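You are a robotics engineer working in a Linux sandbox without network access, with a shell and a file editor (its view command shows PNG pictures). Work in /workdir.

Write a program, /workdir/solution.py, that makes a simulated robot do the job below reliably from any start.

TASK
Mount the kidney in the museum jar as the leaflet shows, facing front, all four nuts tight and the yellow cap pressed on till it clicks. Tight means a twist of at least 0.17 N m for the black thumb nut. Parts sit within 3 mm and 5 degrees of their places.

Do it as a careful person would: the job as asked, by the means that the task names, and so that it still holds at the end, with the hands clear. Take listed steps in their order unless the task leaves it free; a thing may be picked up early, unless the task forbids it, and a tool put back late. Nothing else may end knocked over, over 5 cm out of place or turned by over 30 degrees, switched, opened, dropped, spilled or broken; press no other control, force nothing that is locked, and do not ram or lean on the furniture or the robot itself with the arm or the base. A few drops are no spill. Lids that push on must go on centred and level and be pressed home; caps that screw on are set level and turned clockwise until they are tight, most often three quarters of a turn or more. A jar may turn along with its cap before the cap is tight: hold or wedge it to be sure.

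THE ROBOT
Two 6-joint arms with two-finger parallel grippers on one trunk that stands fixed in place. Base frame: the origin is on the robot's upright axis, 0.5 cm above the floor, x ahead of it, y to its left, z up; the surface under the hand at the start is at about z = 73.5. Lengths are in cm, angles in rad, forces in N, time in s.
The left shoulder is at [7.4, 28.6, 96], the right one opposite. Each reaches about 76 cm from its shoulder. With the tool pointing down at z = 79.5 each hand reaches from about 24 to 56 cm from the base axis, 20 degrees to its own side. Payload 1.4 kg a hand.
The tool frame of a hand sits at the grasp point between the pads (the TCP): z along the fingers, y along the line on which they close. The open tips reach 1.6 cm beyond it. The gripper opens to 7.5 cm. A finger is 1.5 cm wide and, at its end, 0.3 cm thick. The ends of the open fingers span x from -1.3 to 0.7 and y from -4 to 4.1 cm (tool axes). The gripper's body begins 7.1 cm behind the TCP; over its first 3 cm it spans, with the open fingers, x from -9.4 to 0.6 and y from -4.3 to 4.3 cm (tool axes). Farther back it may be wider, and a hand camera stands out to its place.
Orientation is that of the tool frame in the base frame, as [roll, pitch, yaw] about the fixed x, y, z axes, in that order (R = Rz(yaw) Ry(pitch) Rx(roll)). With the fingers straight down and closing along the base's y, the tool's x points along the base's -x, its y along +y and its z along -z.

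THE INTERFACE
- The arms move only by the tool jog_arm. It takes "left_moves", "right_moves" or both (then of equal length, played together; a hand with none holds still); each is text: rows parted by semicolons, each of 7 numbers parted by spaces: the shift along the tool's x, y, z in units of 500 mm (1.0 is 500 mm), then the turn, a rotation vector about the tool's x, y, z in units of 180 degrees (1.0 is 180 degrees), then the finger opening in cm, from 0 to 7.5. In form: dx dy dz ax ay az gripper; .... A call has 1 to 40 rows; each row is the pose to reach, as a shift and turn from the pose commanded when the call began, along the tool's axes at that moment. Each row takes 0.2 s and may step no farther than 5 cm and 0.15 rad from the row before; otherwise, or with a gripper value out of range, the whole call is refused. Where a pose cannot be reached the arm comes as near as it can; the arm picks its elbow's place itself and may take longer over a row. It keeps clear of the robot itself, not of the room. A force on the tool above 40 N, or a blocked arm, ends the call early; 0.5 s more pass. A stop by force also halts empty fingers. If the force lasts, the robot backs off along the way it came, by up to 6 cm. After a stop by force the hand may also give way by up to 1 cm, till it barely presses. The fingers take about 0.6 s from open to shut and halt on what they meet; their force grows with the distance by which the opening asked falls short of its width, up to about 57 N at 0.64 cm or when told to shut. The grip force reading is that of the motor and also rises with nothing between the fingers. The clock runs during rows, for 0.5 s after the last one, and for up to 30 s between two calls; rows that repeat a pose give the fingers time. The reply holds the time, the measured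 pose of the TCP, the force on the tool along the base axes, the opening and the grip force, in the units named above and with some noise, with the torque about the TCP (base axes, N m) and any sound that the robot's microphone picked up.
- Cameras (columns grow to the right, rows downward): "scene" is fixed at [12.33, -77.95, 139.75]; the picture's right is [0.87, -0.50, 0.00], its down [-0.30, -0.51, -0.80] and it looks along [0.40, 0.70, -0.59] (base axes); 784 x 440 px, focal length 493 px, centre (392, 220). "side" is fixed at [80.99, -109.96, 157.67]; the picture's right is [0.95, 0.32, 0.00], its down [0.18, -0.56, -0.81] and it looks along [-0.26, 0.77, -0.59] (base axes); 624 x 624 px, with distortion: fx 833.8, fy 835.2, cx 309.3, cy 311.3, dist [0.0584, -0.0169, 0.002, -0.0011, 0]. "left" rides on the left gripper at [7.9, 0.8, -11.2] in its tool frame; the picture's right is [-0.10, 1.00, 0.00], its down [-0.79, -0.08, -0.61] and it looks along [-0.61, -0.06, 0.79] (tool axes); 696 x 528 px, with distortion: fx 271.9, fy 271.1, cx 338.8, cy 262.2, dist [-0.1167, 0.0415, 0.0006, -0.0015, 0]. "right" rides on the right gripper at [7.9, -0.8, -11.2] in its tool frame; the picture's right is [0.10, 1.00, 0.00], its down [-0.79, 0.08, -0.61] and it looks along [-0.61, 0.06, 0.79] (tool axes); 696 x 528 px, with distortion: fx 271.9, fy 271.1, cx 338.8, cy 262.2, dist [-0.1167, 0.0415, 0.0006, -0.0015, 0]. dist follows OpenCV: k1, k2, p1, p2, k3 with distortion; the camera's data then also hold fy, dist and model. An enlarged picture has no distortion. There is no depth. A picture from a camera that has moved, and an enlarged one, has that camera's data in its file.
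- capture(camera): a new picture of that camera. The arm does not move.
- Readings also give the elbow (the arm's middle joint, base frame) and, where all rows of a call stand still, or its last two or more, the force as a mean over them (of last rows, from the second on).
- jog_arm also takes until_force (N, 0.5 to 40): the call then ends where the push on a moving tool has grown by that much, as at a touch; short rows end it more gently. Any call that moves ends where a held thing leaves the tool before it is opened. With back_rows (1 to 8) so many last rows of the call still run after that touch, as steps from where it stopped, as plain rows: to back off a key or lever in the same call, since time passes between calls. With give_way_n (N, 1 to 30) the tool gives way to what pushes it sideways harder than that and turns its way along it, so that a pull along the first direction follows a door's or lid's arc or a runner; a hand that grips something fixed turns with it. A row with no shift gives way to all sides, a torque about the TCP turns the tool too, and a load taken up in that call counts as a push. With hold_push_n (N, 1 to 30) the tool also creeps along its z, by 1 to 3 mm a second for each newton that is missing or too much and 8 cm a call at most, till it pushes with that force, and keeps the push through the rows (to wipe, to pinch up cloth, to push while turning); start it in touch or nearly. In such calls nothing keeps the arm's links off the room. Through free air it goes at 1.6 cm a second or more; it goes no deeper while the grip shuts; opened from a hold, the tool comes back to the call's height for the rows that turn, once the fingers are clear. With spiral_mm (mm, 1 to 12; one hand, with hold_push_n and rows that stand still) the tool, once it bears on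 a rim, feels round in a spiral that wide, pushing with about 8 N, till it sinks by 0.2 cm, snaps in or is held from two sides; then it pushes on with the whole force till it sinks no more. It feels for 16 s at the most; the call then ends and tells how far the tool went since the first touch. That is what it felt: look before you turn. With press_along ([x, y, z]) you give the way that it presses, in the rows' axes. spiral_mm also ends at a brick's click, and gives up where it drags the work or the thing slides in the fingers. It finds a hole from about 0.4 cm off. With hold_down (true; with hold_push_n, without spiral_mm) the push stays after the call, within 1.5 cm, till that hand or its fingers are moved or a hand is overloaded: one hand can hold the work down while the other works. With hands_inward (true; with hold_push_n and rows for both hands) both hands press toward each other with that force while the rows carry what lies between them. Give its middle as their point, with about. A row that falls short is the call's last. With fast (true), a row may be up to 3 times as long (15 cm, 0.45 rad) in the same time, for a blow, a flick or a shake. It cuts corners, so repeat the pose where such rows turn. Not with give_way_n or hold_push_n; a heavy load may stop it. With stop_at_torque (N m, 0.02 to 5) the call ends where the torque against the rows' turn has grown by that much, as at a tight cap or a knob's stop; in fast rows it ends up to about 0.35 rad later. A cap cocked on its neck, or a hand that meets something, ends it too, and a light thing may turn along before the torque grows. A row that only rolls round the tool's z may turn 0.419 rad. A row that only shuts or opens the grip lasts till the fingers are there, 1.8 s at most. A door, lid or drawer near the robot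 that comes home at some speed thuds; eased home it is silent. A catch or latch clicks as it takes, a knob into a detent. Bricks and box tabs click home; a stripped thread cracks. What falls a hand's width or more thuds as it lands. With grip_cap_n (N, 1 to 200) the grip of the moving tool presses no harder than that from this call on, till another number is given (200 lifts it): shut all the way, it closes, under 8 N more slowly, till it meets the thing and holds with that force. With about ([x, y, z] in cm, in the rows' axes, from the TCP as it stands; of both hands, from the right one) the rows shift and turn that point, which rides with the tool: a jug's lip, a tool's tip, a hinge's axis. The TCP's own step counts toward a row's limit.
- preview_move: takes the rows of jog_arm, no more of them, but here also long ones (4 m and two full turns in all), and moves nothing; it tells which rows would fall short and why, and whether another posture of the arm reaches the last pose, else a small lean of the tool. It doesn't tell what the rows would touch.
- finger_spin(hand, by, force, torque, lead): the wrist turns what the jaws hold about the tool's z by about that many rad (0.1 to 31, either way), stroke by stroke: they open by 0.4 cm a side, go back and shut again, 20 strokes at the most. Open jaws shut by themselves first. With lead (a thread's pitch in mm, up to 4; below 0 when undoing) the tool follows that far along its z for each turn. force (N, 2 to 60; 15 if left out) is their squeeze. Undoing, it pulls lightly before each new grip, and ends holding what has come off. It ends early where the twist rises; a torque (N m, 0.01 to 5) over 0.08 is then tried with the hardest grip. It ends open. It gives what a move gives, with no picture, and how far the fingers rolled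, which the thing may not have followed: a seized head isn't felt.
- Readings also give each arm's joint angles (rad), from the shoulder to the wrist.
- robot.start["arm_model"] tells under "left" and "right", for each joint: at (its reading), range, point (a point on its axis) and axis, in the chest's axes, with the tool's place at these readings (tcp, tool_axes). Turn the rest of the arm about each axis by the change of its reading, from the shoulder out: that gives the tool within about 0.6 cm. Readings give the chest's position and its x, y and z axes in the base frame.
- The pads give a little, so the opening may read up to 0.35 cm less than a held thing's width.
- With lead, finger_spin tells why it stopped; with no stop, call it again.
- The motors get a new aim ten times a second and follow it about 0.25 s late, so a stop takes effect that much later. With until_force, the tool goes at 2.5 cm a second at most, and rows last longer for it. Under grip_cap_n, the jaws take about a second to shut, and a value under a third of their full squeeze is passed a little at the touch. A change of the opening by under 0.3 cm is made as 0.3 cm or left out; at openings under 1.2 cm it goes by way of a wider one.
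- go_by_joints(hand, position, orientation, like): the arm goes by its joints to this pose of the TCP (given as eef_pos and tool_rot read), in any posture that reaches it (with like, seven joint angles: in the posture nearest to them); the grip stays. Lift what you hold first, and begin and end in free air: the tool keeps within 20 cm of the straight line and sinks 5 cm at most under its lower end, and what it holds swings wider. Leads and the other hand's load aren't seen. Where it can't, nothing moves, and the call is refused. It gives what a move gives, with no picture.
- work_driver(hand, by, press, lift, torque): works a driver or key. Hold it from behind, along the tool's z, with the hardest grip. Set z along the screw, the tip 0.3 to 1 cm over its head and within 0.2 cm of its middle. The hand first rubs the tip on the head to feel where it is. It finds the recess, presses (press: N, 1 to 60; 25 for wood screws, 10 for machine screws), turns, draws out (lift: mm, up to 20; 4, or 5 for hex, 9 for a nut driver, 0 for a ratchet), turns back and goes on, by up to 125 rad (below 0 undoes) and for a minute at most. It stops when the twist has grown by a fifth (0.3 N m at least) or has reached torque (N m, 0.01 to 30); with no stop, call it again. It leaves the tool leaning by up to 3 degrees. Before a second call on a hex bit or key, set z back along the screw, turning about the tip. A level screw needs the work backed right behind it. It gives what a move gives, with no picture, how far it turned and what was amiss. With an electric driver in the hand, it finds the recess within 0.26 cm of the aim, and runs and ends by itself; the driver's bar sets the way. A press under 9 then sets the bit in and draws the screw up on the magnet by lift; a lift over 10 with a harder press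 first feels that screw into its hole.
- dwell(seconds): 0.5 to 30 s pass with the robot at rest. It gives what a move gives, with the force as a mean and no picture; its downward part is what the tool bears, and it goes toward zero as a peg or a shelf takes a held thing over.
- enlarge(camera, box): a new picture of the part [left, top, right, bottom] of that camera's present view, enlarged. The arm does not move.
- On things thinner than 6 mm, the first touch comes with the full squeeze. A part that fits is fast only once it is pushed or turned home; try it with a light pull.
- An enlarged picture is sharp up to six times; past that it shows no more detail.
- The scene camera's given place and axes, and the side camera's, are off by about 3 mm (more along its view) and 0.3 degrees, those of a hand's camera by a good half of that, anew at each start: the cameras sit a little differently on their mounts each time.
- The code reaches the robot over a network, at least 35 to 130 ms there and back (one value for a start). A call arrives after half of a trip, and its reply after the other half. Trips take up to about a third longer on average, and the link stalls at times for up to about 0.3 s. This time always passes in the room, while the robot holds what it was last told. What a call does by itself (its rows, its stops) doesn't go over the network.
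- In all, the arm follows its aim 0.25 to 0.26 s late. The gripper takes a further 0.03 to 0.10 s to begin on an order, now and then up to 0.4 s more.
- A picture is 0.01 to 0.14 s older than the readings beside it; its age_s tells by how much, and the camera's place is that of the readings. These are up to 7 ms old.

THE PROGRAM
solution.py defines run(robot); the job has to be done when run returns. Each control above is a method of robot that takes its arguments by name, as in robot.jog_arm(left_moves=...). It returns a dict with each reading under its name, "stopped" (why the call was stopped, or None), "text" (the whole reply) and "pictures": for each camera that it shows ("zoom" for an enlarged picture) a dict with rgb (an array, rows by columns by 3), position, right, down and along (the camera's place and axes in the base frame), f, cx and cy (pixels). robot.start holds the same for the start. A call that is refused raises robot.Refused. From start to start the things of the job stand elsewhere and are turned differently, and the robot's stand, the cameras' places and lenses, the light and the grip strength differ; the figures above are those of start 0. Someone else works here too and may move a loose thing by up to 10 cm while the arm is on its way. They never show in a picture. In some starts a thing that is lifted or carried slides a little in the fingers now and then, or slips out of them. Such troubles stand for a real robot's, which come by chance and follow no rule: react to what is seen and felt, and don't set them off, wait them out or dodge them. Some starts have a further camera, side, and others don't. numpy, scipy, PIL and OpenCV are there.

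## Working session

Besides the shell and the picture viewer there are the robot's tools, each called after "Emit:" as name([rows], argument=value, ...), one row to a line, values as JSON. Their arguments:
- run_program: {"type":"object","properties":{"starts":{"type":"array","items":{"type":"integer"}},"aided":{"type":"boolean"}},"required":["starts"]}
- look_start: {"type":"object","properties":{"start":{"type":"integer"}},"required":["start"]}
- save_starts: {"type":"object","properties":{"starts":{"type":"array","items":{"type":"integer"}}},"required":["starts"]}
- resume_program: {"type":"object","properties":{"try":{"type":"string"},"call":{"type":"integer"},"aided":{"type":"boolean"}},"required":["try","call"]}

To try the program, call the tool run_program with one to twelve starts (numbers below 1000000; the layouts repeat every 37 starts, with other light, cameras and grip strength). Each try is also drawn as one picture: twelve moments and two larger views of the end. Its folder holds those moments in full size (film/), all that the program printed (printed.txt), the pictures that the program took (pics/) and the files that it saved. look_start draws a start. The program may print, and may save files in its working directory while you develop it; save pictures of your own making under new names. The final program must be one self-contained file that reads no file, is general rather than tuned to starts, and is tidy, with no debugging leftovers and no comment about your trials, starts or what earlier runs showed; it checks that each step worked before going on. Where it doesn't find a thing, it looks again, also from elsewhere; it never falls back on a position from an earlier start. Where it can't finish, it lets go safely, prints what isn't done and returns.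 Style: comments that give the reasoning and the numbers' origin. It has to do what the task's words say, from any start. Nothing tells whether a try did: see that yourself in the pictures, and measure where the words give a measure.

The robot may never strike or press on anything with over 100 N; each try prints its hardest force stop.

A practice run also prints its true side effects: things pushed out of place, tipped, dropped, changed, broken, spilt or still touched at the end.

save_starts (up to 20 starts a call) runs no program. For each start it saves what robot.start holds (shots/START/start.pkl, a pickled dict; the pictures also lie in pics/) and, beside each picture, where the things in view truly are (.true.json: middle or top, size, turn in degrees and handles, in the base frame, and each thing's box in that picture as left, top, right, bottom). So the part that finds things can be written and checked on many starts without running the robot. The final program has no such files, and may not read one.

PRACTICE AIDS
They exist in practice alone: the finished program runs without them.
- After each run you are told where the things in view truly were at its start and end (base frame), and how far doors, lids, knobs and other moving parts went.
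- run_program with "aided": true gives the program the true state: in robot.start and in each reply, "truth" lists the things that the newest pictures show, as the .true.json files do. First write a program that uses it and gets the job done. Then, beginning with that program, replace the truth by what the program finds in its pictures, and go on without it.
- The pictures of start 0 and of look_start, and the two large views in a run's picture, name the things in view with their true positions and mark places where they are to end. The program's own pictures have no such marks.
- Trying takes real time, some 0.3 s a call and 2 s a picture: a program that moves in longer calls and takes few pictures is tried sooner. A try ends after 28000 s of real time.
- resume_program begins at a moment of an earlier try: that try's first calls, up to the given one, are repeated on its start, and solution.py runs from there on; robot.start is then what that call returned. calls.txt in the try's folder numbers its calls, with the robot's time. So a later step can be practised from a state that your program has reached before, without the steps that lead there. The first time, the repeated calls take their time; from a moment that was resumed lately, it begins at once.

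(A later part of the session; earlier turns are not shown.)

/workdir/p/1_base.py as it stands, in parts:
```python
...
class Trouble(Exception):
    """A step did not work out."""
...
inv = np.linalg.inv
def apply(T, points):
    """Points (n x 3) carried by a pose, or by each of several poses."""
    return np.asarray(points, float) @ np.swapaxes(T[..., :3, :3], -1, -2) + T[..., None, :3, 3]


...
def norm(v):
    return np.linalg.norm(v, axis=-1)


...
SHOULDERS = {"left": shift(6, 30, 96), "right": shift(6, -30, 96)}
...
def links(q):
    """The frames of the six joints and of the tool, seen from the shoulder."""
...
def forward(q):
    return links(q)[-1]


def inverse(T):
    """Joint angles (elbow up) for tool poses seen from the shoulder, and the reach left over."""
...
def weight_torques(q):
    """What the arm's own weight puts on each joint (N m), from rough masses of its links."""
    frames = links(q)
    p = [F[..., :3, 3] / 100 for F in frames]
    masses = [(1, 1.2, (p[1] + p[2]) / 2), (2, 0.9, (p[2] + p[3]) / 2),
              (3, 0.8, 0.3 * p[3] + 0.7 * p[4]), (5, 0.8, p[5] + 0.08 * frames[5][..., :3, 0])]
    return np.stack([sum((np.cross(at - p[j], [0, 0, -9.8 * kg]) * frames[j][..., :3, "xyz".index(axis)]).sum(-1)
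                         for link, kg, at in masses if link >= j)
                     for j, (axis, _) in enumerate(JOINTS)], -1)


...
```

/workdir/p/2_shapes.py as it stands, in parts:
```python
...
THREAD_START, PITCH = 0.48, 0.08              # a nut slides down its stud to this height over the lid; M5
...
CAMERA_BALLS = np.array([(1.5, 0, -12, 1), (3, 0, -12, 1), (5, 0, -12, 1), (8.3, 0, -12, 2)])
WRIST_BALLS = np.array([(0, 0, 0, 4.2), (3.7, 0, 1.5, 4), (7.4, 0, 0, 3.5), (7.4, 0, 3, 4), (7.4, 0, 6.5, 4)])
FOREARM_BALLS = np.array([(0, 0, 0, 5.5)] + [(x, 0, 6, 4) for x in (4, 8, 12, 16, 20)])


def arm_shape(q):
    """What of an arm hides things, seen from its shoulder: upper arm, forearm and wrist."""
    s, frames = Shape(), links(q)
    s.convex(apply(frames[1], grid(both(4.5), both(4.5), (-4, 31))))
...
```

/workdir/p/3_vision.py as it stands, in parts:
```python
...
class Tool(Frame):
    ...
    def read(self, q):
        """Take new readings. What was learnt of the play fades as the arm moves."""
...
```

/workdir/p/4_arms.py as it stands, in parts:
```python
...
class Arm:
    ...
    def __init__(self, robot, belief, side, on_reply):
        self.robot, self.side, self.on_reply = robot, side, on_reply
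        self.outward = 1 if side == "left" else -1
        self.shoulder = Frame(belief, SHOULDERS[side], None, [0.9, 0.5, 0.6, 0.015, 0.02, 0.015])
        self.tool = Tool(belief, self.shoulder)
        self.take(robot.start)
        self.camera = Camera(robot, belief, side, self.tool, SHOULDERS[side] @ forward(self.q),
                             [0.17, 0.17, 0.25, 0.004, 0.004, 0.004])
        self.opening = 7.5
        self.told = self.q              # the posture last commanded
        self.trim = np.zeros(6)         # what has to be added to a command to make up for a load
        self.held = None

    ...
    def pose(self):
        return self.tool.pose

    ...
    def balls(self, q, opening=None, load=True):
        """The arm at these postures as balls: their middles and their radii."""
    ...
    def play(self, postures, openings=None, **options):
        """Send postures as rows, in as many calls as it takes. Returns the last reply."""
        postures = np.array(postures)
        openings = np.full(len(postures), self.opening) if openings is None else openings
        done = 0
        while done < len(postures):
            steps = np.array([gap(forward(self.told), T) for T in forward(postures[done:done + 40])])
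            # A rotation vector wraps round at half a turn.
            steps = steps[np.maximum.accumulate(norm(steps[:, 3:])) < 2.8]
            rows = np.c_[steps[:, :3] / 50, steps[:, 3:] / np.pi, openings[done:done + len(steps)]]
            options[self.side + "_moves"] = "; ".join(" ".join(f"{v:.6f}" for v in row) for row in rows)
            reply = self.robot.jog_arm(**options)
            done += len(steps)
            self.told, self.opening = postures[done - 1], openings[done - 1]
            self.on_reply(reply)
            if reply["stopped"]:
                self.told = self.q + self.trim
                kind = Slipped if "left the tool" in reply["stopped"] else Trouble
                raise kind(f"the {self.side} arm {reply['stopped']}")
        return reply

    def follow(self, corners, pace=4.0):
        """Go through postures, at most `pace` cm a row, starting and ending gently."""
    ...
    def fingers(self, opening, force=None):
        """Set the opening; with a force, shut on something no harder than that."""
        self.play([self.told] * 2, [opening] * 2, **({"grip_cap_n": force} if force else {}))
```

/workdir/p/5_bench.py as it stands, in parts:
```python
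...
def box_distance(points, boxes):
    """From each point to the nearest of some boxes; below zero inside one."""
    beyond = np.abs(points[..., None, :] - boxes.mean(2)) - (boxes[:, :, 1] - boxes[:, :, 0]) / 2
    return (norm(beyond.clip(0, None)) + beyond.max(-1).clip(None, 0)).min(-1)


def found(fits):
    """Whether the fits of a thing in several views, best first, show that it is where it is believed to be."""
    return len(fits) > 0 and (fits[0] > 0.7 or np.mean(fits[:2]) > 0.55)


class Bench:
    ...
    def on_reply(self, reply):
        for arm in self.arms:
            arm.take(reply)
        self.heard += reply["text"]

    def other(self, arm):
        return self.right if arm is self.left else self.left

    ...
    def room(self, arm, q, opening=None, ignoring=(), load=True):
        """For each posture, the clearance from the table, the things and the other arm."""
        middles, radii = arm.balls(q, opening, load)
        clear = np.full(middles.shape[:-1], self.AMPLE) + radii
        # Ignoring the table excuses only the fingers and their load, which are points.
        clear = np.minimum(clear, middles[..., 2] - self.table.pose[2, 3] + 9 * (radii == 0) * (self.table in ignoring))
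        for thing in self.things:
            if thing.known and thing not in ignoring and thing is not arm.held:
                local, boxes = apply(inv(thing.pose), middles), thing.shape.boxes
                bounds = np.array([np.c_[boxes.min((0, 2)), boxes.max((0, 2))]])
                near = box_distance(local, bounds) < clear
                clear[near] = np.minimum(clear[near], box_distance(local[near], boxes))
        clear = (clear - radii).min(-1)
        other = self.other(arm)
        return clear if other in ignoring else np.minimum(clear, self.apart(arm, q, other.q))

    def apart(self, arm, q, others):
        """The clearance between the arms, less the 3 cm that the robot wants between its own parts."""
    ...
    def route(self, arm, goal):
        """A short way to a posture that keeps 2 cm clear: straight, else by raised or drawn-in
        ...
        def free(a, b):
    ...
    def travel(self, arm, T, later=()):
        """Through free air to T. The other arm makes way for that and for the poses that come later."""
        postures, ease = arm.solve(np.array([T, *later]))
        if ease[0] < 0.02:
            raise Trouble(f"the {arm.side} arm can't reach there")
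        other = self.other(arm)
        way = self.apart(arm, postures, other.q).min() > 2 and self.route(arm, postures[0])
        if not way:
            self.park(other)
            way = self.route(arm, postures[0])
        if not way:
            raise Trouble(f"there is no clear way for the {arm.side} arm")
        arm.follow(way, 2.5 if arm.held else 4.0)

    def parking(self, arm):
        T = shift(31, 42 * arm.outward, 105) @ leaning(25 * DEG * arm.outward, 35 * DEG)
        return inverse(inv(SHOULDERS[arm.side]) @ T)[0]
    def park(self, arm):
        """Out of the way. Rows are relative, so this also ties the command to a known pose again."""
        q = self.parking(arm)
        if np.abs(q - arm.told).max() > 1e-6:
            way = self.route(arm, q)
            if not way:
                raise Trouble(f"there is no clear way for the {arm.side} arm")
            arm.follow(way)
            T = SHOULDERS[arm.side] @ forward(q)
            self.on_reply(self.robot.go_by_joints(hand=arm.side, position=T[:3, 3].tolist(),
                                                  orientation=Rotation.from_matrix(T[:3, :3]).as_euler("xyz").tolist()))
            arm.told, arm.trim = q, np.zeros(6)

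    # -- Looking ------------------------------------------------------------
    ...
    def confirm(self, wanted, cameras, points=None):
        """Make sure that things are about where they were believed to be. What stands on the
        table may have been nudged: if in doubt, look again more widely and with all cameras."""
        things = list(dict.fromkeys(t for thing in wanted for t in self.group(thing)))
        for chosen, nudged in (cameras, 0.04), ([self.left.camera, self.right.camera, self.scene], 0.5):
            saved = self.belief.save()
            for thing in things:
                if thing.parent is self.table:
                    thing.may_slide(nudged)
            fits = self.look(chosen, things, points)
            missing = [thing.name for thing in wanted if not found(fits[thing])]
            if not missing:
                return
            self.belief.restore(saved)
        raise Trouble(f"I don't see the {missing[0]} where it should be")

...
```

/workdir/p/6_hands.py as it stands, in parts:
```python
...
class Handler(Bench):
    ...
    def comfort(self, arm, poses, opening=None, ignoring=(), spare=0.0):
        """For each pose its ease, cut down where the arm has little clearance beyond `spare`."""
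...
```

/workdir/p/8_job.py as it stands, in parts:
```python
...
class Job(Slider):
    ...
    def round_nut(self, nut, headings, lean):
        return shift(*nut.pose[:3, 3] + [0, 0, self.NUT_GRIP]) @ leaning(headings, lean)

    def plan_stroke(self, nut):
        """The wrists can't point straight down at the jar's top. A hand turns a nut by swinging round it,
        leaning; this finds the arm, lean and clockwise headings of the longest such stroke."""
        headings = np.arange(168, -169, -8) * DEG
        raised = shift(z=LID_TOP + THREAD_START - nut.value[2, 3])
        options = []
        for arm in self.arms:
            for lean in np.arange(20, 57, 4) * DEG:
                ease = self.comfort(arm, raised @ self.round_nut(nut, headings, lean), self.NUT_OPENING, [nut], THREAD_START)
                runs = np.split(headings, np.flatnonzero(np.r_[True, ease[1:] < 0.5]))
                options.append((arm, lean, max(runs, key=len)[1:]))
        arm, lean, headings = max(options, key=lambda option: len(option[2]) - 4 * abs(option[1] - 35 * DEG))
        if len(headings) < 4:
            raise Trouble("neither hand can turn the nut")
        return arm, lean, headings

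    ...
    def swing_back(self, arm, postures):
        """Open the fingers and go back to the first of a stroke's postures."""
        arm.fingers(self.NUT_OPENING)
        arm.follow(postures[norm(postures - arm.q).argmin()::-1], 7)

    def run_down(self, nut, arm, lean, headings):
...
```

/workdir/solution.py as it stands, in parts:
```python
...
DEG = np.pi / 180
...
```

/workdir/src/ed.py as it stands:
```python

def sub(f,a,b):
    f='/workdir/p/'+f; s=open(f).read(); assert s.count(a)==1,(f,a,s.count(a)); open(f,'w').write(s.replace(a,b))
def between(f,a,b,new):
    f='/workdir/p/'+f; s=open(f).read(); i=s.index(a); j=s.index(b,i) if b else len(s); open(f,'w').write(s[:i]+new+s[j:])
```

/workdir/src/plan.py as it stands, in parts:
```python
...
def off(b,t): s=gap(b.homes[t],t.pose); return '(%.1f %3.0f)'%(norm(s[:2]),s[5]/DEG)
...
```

```bash
cd /workdir && cat > /tmp/e.py <<'E'
exec(open('/workdir/src/ed.py').read())
sub('2_shapes.py','''FOREARM_BALLS = np.array([(0, 0, 0, 5.5)] + [(x, 0, 6, 4) for x in (4, 8, 12, 16, 20)])
''','''FOREARM_BALLS = np.array([(0, 0, 0, 5.5)] + [(x, 0, 6, 4) for x in (4, 8, 12, 16, 20)])

# Where the robot won't let these balls go, as mapped with preview_move: its stand and its mast, and the upper arm.
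BODY = np.array([[(-20, 18), (-45, 45), (0, 92)], [(-5, 5), (-5, 5), (0, 160)]], float)
UPPER_ARM = np.array([[(-4, 4), (-4, 4), (-4, 30)]], float)
''')
sub('4_arms.py','''        self.trim = np.zeros(6)         # what has to be added to a command to make up for a load
''','''        self.adrift = False             # whether that is only known roughly
        self.trim = np.zeros(6)         # what has to be added to a command to make up for a load
''')
sub('4_arms.py','''            if reply["stopped"]:
                self.told = self.q + self.trim
                kind = Slipped if "left the tool" in reply["stopped"] else Trouble
                raise kind(f"the {self.side} arm {reply['stopped']}")
        return reply
''','''            why = reply["stopped"] or "out of reach" in reply["text"] and "fell short"
            if why:
                self.told, self.adrift = self.q + self.trim, True
                raise (Slipped if "left the tool" in why else Trouble)(f"the {self.side} arm {why}")

    def tie(self):
        """Rows are relative to the last command. In free air, give that anew as an absolute pose."""
        T = SHOULDERS[self.side] @ forward(self.told)
        with suppress(self.robot.Refused):
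            self.on_reply(self.robot.go_by_joints(hand=self.side, position=T[:3, 3].tolist(),
                                                  orientation=Rotation.from_matrix(T[:3, :3]).as_euler("xyz").tolist()))
            self.adrift = False
''')
sub('4_arms.py',"in as many calls as it takes. Returns the last reply.","in as many calls as it takes.")
sub('5_bench.py','''            arm.follow(way)
            T = SHOULDERS[arm.side] @ forward(q)
            self.on_reply(self.robot.go_by_joints(hand=arm.side, position=T[:3, 3].tolist(),
                                                  orientation=Rotation.from_matrix(T[:3, :3]).as_euler("xyz").tolist()))
            arm.told, arm.trim = q, np.zeros(6)
''','''            arm.trim = np.zeros(6)
            arm.follow(way)
            arm.tie()
''')
sub('5_bench.py','''        arm.follow(way, 2.5 if arm.held else 4.0)
''','''        arm.follow(way, 2.5 if arm.held else 4.0)
        if arm.adrift:
            arm.tie()
''')
sub('5_bench.py','''        other = self.other(arm)
        way = self.apart(arm, postures, other.q).min() > 2 and self.route(arm, postures[0])
''','''        other, straight = self.other(arm), np.linspace(arm.q, postures[0], 12)[1:]
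        way = self.apart(arm, np.vstack([straight, postures]), other.q).min() > 2 and self.route(arm, postures[0])
''')
sub('5_bench.py','''        """For each posture, the clearance from the table, the things and the other arm."""
        middles, radii = arm.balls(q, opening, load)
        clear = np.full(middles.shape[:-1], self.AMPLE) + radii
''','''        """For each posture, the clearance from the table, the things and the robot itself."""
        middles, radii = arm.balls(q, opening, load)
        clear = np.full(middles.shape[:-1], self.AMPLE) + radii
        near = middles[..., 0] < BODY[:, 0].max() + clear
        clear[near] = np.minimum(clear[near], box_distance(middles[near], BODY))
''')
sub('5_bench.py','''        clear = (clear - radii).min(-1)
        other''','''        frames = links(q)
        folded = box_distance(apply(inv(frames[1]) @ frames[6], CAMERA_BALLS[:, :3]), UPPER_ARM) - CAMERA_BALLS[:, 3]
        clear = np.minimum((clear - radii).min(-1), folded.min(-1))
        other''')
sub('5_bench.py','''def found(fits):
    """Whether the fits of a thing in several views, best first, show that it is where it is believed to be."""
    return len(fits) > 0 and (fits[0] > 0.7 or np.mean(fits[:2]) > 0.55)''','''def found(fits, alone=0.7):
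    """Whether the fits of a thing in several views, best first, show that it is where it is believed to be."""
    return len(fits) > 0 and (fits[0] > alone or np.mean(fits[:2]) > 0.55)''')
sub('5_bench.py',"if not found(fits[thing])]","if not found(fits[thing], 0.62)]")
sub('8_job.py','''        leaning; this finds the arm, lean and clockwise headings of the longest such stroke."""''','''        leaning; this finds the arm, lean and clockwise headings of the longest such stroke. It is made
        blind, so it keeps 2 cm short of the full reach, where the readings run off."""''')
sub('8_job.py','''                ease = self.comfort(arm, raised @ self.round_nut(nut, headings, lean), self.NUT_OPENING, [nut], THREAD_START)
                runs = np.split(headings, np.flatnonzero(np.r_[True, ease[1:] < 0.5]))
''','''                poses = raised @ self.round_nut(nut, headings, lean)
                ease = self.comfort(arm, poses, self.NUT_OPENING, [nut], THREAD_START)
                barred = (ease < 0.5) | (inverse(inv(arm.shoulder.pose) @ poses)[1] < 2)
                runs = np.split(headings, np.flatnonzero(np.r_[True, barred[1:]]))
''')
sub('8_job.py','''        """Open the fingers and go back to the first of a stroke's postures."""
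        arm.fingers(self.NUT_OPENING)
        arm.follow(postures[norm(postures - arm.q).argmin()::-1], 7)
''','''        """Open the fingers and go back to the first of a stroke's postures. A finger that still
        touches the nut counts as holding it, and the robot stops once where it comes free."""
        for _ in range(3):
            with suppress(Slipped):
                arm.fingers(self.NUT_OPENING)
                return arm.follow(postures[norm(postures - arm.q).argmin()::-1], 7)
        raise Trouble("the fingers don't come free of the nut")
''')
E
python3 /tmp/e.py; grep -n "\.play(" p/*.py; ./pl
```

```text
p/4_arms.py:152:        self.play(np.array([np.interp(at, along, joint) for joint in fine.T]).T, fast=pace > 4.8)
p/4_arms.py:182:        self.play([aim + self.trim + extra * self.FRICTION * way for extra in (1.6, 0.5)])
p/4_arms.py:205:        self.play([self.told] * 2, [opening] * 2, **({"grip_cap_n": force} if force else {}))
p/8_job.py:247:                arm.play([posture + arm.trim] * 4)
 0 H hl-3.2:52 l81:3.1/2.3 l69:3.6/2.9 (0.0  57) hl-2.8:52 (0.1   0) J  r38:1.7/6.8 r24:3.8/3.1 | l36L112 r24R216 r44R152 r48L152 r24:3.4/4.4 20s
 1 H l69:3.2/3.3 l66:3.8/3.5   J  r38:1.7/1.7 r40:3.1/3.5 | l40L112 r20R160 r32R112 r24R136 r28:3.4/3.4 11s
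 2 H hl-4.2:55 l75:2.4/2.9 l69:3.8/2.9 (0.4  11) (0.4  11) J  r35:1.7/1.9 r36:3.5/3.1 | l40L112 r20R152 r36R112 r36L152 r36:3.2/3.9 20s
 3 H hl-4.2:52 l75:3.0/4.6 l48:3.6/3.1 (2.3  28) hl-2.8:43 (0.6  -1) J  l15:1.8/2.0 r40:3.1/4.4 | l24L152 r24R144 r36R112 l20L200 r36:3.8/3.4 20s
 4 H hl-4.2:49 l75:3.0/4.9 l45:3.8/3.5 (0.2  28) hl-2.8:37 (0.3  -0) J  l15:1.8/2.6 r44:3.8/3.0 | l20L144 l28L128 l36L104 r44L216 l32:3.4/7.6 21s
 5 H l54:3.2/2.9 l54:3.8/3.9   J  l33:1.7/2.5 FAIL | l48L128 r36R120 r48R64 r40L152 r44:3.8/3.4 13s
 6 H hl-4.2:49 l75:1.5/1.2 l75:3.2/2.8 (1.7  28) hl-2.8:40 (0.2  -1) J  l30:1.7/1.7 r52:3.0/3.7 | l36L112 l32L128 l44R80 l20L160 l40:3.2/7.6 23s
 7 H hl-4.2:49 l69:3.2/4.2 l57:3.8/3.0 (0.3  16) (0.3  16) J  l20:1.8/2.2 r32:3.8/3.3 | l28L128 r20R176 r28R136 r36L192 r32:3.1/4.4 21s
 8 H hl+4.2:52 hl-3.2:49 l84:2.9/2.5 l81:3.7/3.0 (3.9  64) hl-2.8:49 hl+2.8:46 (0.5   2) J  l55:1.3/1.9 r48:3.7/3.5 | l48L80 r28R136 r44R96 r40L120 r40:3.8/3.3 22s
 9 H hl-4.2:55 l84:1.9/1.4 l81:2.7/2.0 (3.2  48) hl-2.8:40 (0.4   2) J  l52:1.7/1.5 r56:0.9/0.3 | l44L88 r36R120 r48R80 l40L128 r48:3.4/3.3 25s
10 H l87:0.7/0.8 l69:2.8/4.1   J  l28:1.7/2.1 r36:3.8/3.4 | l32L128 r20R152 r32R120 l48L168 r36:3.3/4.6 15s
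11 H l66:1.0/1.1 l66:3.8/3.2   J  r15:1.8/3.0 r20:3.8/3.3 | r32L120 r20R216 r20R160 r20R152 r20:3.8/4.2 12s
12 H jl-3.0:49 l87:0.8/2.1 l69:3.7/2.9   J(0.6   8) (0.6   8) r30:1.7/5.0 r24:3.8/3.1 | r36L112 r20R208 r24R136 r36L136 r24:3.5/3.8 14s
13 H l60:3.2/3.5 l57:3.8/3.8   J  l25:1.8/1.9 r32:3.8/3.0 | l28L128 r20R152 r32R120 r48L176 r32:3.1/3.8 12s
14 H jl-3.0:52 hl-4.2:49 l81:3.1/3.5 l69:3.8/3.3 (1.7  40) hl-2.8:43 (0.3   3) J(0.3  21) (0.3  21) l43:1.7/2.4 r40:3.8/3.3 | l40L112 r28R128 r44R96 l28L136 r40:3.8/3.9 21s
15 H jl-3.0:58 hl-4.2:49 l81:3.1/3.2 l75:3.8/3.3 (0.1  20) hl-2.8:46 (0.5   1) J(0.3  18) (0.3  18) l50:1.4/1.5 r40:3.8/3.3 | l48L88 r28R136 r44R104 r40L120 r40:3.8/3.6 20s
16 H hl-4.2:55 l69:2.9/2.9 l66:3.8/3.6 (0.6  13) (0.6  13) J  l25:1.8/2.1 r32:3.8/3.1 | l32L128 r20R160 r32R128 r40L184 l28:3.2/3.0 22s
17 H hl-4.2:52 l72:3.1/4.8 l57:3.8/3.6 (1.8  38) hl-2.8:40 (0.4   1) J  l23:1.8/2.0 r40:3.8/3.6 | l28L128 r20R152 r36R120 l20L184 r36:3.8/4.6 20s
18 H jl-3.0:52 l81:2.4/2.5 l72:3.6/3.1   J(0.5  12) (0.5  12) r20:1.8/2.2 r28:3.1/4.0 | l40L104 r20R192 r28R136 r48L136 r28:3.1/4.4 14s
19 H hl-3.2:49 l75:2.8/2.8 l66:3.8/3.4 (0.0  49) hl-2.8:40 (0.1   0) J  l18:1.8/2.0 r36:3.8/3.2 | l28L136 r20R152 r32R128 l20L192 l28:3.1/5.4 21s
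20 H hl-4.2:55 l81:2.2/1.6 l69:3.8/2.8 (0.4  35) hl-2.8:43 (0.4   0) J  l33:1.7/1.8 r36:2.9/3.0 | l36L120 r20R152 r32R128 r48L152 r36:3.8/4.6 20s
21 H hl-4.2:55 l75:2.5/3.1 l69:3.4/3.4 (0.6  27) hl-2.8:31 (0.2  -0) J  r35:1.7/1.8 r36:3.8/3.5 | l40L104 r20R152 r36R120 r40L144 r32:3.8/3.1 19s
22 H hl-4.2:55 l81:2.5/2.2 l78:3.4/2.8 (2.1  12) (2.1  12) J  r35:1.7/1.8 r40:3.3/4.5 | l44L96 r20R144 r36R120 r36L128 r36:3.6/4.1 20s
23 H hl-4.2:52 l84:2.7/2.5 l78:3.8/2.9 (0.4   8) (0.4   8) J  r25:1.8/3.9 r52:1.0/3.6 | r36R88 r20R208 r36R136 r48R144 r24:3.8/3.8 23s
24 H jl-3.0:61 hl-4.2:52 l81:1.9/3.6 l75:3.1/3.9 (6.3  36) hl-2.8:43 (0.3  -0) J(0.2  11) (0.2  11) l50:1.2/0.9 r40:3.3/4.4 | l48L80 r28R136 r44R96 l36R112 r40:3.3/4.7 25s
25 H hl-4.2:49 l69:2.9/3.9 l42:3.8/3.1 (0.1   8) (0.1   8) J  l15:1.8/3.4 r52:3.3/3.9 | l20L168 l20L176 l28L128 l40L208 r44:3.8/3.0 21s
26 H hl-4.2:55 l57:3.2/3.3 l57:3.8/3.2 (0.2  29) hl-2.8:22 (0.5   2) J  l15:1.8/3.3 l48:3.2/2.8 | l20L160 l20L192 l28L136 l48L216 l24:3.0/6.7 23s
27 H jl-3.0:52 hl-4.2:52 l81:3.0/2.8 l75:3.8/3.1 (0.4  26) hl-2.8:43 (0.6   0) J(0.4  16) (0.4  16) l45:1.7/2.3 r52:1.7/1.2 | l40L104 r40R104 l52R40 l48L136 l44:3.4/4.4 21s
28 H hl-3.2:49 l84:2.3/0.8 l75:3.7/2.2 (2.0  45) hl-2.8:46 (0.3   0) J  r52:1.7/7.9 r32:3.8/3.0 | l40L112 r20R168 r32R128 l24L144 r32:3.8/3.2 23s
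29 H hl-4.2:49 l75:2.7/2.3 l66:3.8/3.2 (0.3  43) hl-2.8:37 (0.3   2) J  l33:1.7/2.2 r24:3.8/3.1 | l32L120 r20R200 r24R144 r40L152 r24:3.8/3.3 23s
30 H jl-3.0:52 r81:1.0/1.2 hl-4.2:55 l75:2.7/4.3 (0.5  17) (0.5  17) J(0.1   8) (0.1   8) r28:1.7/3.1 r28:3.8/3.3 | l40L112 r20R184 r28R136 r32L136 r28:3.8/4.3 17s
31 H jl-3.0:58 hl-4.2:49 l81:3.1/4.2 l69:3.8/2.7 (0.3  26) hl-2.8:40 (0.4   1) J(0.6  21) (0.6  21) r45:1.7/2.2 r32:3.2/3.3 | r40L96 r40R160 r40R112 r48R128 r32:3.5/4.5 21s
32 H hl-4.2:40 l60:3.0/3.5 l54:3.8/3.5 (2.0  48) hl-2.8:34 (0.2  -1) J  l20:1.8/2.3 r36:3.8/3.3 | l28L136 r20R160 r36R120 l40L200 r36:3.8/4.6 21s
33 H jl-3.0:61 hl-4.2:49 l81:3.1/3.0 l66:3.8/3.3 (2.3  38) hl-2.8:43 (0.4  -0) J(0.4  13) (0.4  13) r18:1.8/3.0 r20:3.8/3.4 | r24R136 r20R216 r20R160 r20R200 r20:3.8/5.4 19s
34 H hl+4.2:43 l75:2.9/2.8 l69:3.8/2.8 (6.4  65) hl-2.8:40 (0.2  -2) J  l20:1.8/2.1 r40:3.8/3.2 | l28L128 l24R136 r36R112 r44L192 r40:3.6/3.6 22s
35 H hl-4.2:49 l75:3.0/1.4 l75:3.8/2.9 (0.4  21) hl-2.8:43 (0.3   1) J  l33:1.7/1.8 r52:3.3/2.6 | l36L120 l32L120 l44R64 l32L160 r52:1.3/2.7 21s
36 H hl-3.2:49 l75:2.3/1.2 l75:3.6/2.7 (2.3  49) hl-2.8:43 (0.6  -1) J  l35:1.7/1.9 r40:3.8/3.2 | l36L112 r24R144 r40R112 l32L160 r40:3.8/3.5 22s
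```

```bash
cd /workdir && cat > /tmp/e.py <<'E'
exec(open('/workdir/src/ed.py').read())
sub('8_job.py','''        blind, so it keeps 2 cm short of the full reach, where the readings run off."""''','''        blind, so unless it gets very short it keeps 2 cm from the full reach, where the readings run off."""''')
sub('8_job.py','''                barred = (ease < 0.5) | (inverse(inv(arm.shoulder.pose) @ poses)[1] < 2)
                runs = np.split(headings, np.flatnonzero(np.r_[True, barred[1:]]))
                options.append((arm, lean, max(runs, key=len)[1:]))
        arm, lean, headings = max(options, key=lambda option: len(option[2]) - 4 * abs(option[1] - 35 * DEG))
''','''                reach = inverse(inv(arm.shoulder.pose) @ poses)[1]
                for spare, enough in (2, np.inf), (1.1, 7):
                    runs = np.split(headings, np.flatnonzero(np.r_[True, ((ease < 0.5) | (reach < spare))[1:]]))
                    stroke = max(runs, key=len)[1:]
                    options.append((min(len(stroke), enough) + spare - 4 * abs(lean - 35 * DEG), arm, lean, stroke))
        _, arm, lean, headings = max(options, key=lambda option: option[0])
''')
E
python3 /tmp/e.py; ./mk; python3 src/plan.py 27 5; tail -n 5 solution.py
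```

```text
[0 1s] plan jar -4.399434787607014 2.2543216542193822 (array([ 0.,  0., 16.]), 'left', '(-6.70 -0.82 14.23 | 180.0 52.0 -90.0)')
[0 1s] plan jar 2.254715157737951 2.2543216542193822 False
[0 8s] plan holder -11.639662802894783 2.1474485751972976 (array([ 0.,  0., 24.]), 'left', '(-5.62 -2.95 3.18 | -180.0 52.0 -139.0)')
[0 8s] plan holder 2.149850363037983 2.1474485751972976 False
[0 10s] plan holder -1.6276238273854875 -0.0 (array([ -0.03,   0.13, -24.42]), 'left', '(-5.00 -4.12 3.30 | 180.0 43.0 -90.0)')
[0 10s] plan holder -0.16116384422137525 -0.0 False
27 H jl-3.0:52 hl-4.2:52 l81:2.7/2.9 l72:3.8/2.8 (0.1  24) hl-2.8:43 (0.4  -1) J(0.0  17) (0.0  17) l43:1.7/1.9 r52:1.7/1.6 | l40L104 r40R104 r52R56 l48L136 l44:3.4/4.6 22s
[0 27s] plan jar 0.0 0.0 False
 5 H l54:3.2/2.9 l54:3.8/3.9 (0.0   0) (0.0   0) J(0.0  -0) (0.0  -0) l33:1.7/2.5 FAIL | l48L128 r36R120 r48R64 r40L152 r44:3.8/3.4 13s
    for name, step in list(b.steps())[first:last + 1]:
        if not b.attempt(step): print('FAILED', name); break
    else: checkpoint(b, '%02d' % (last + 1))
    return b
```

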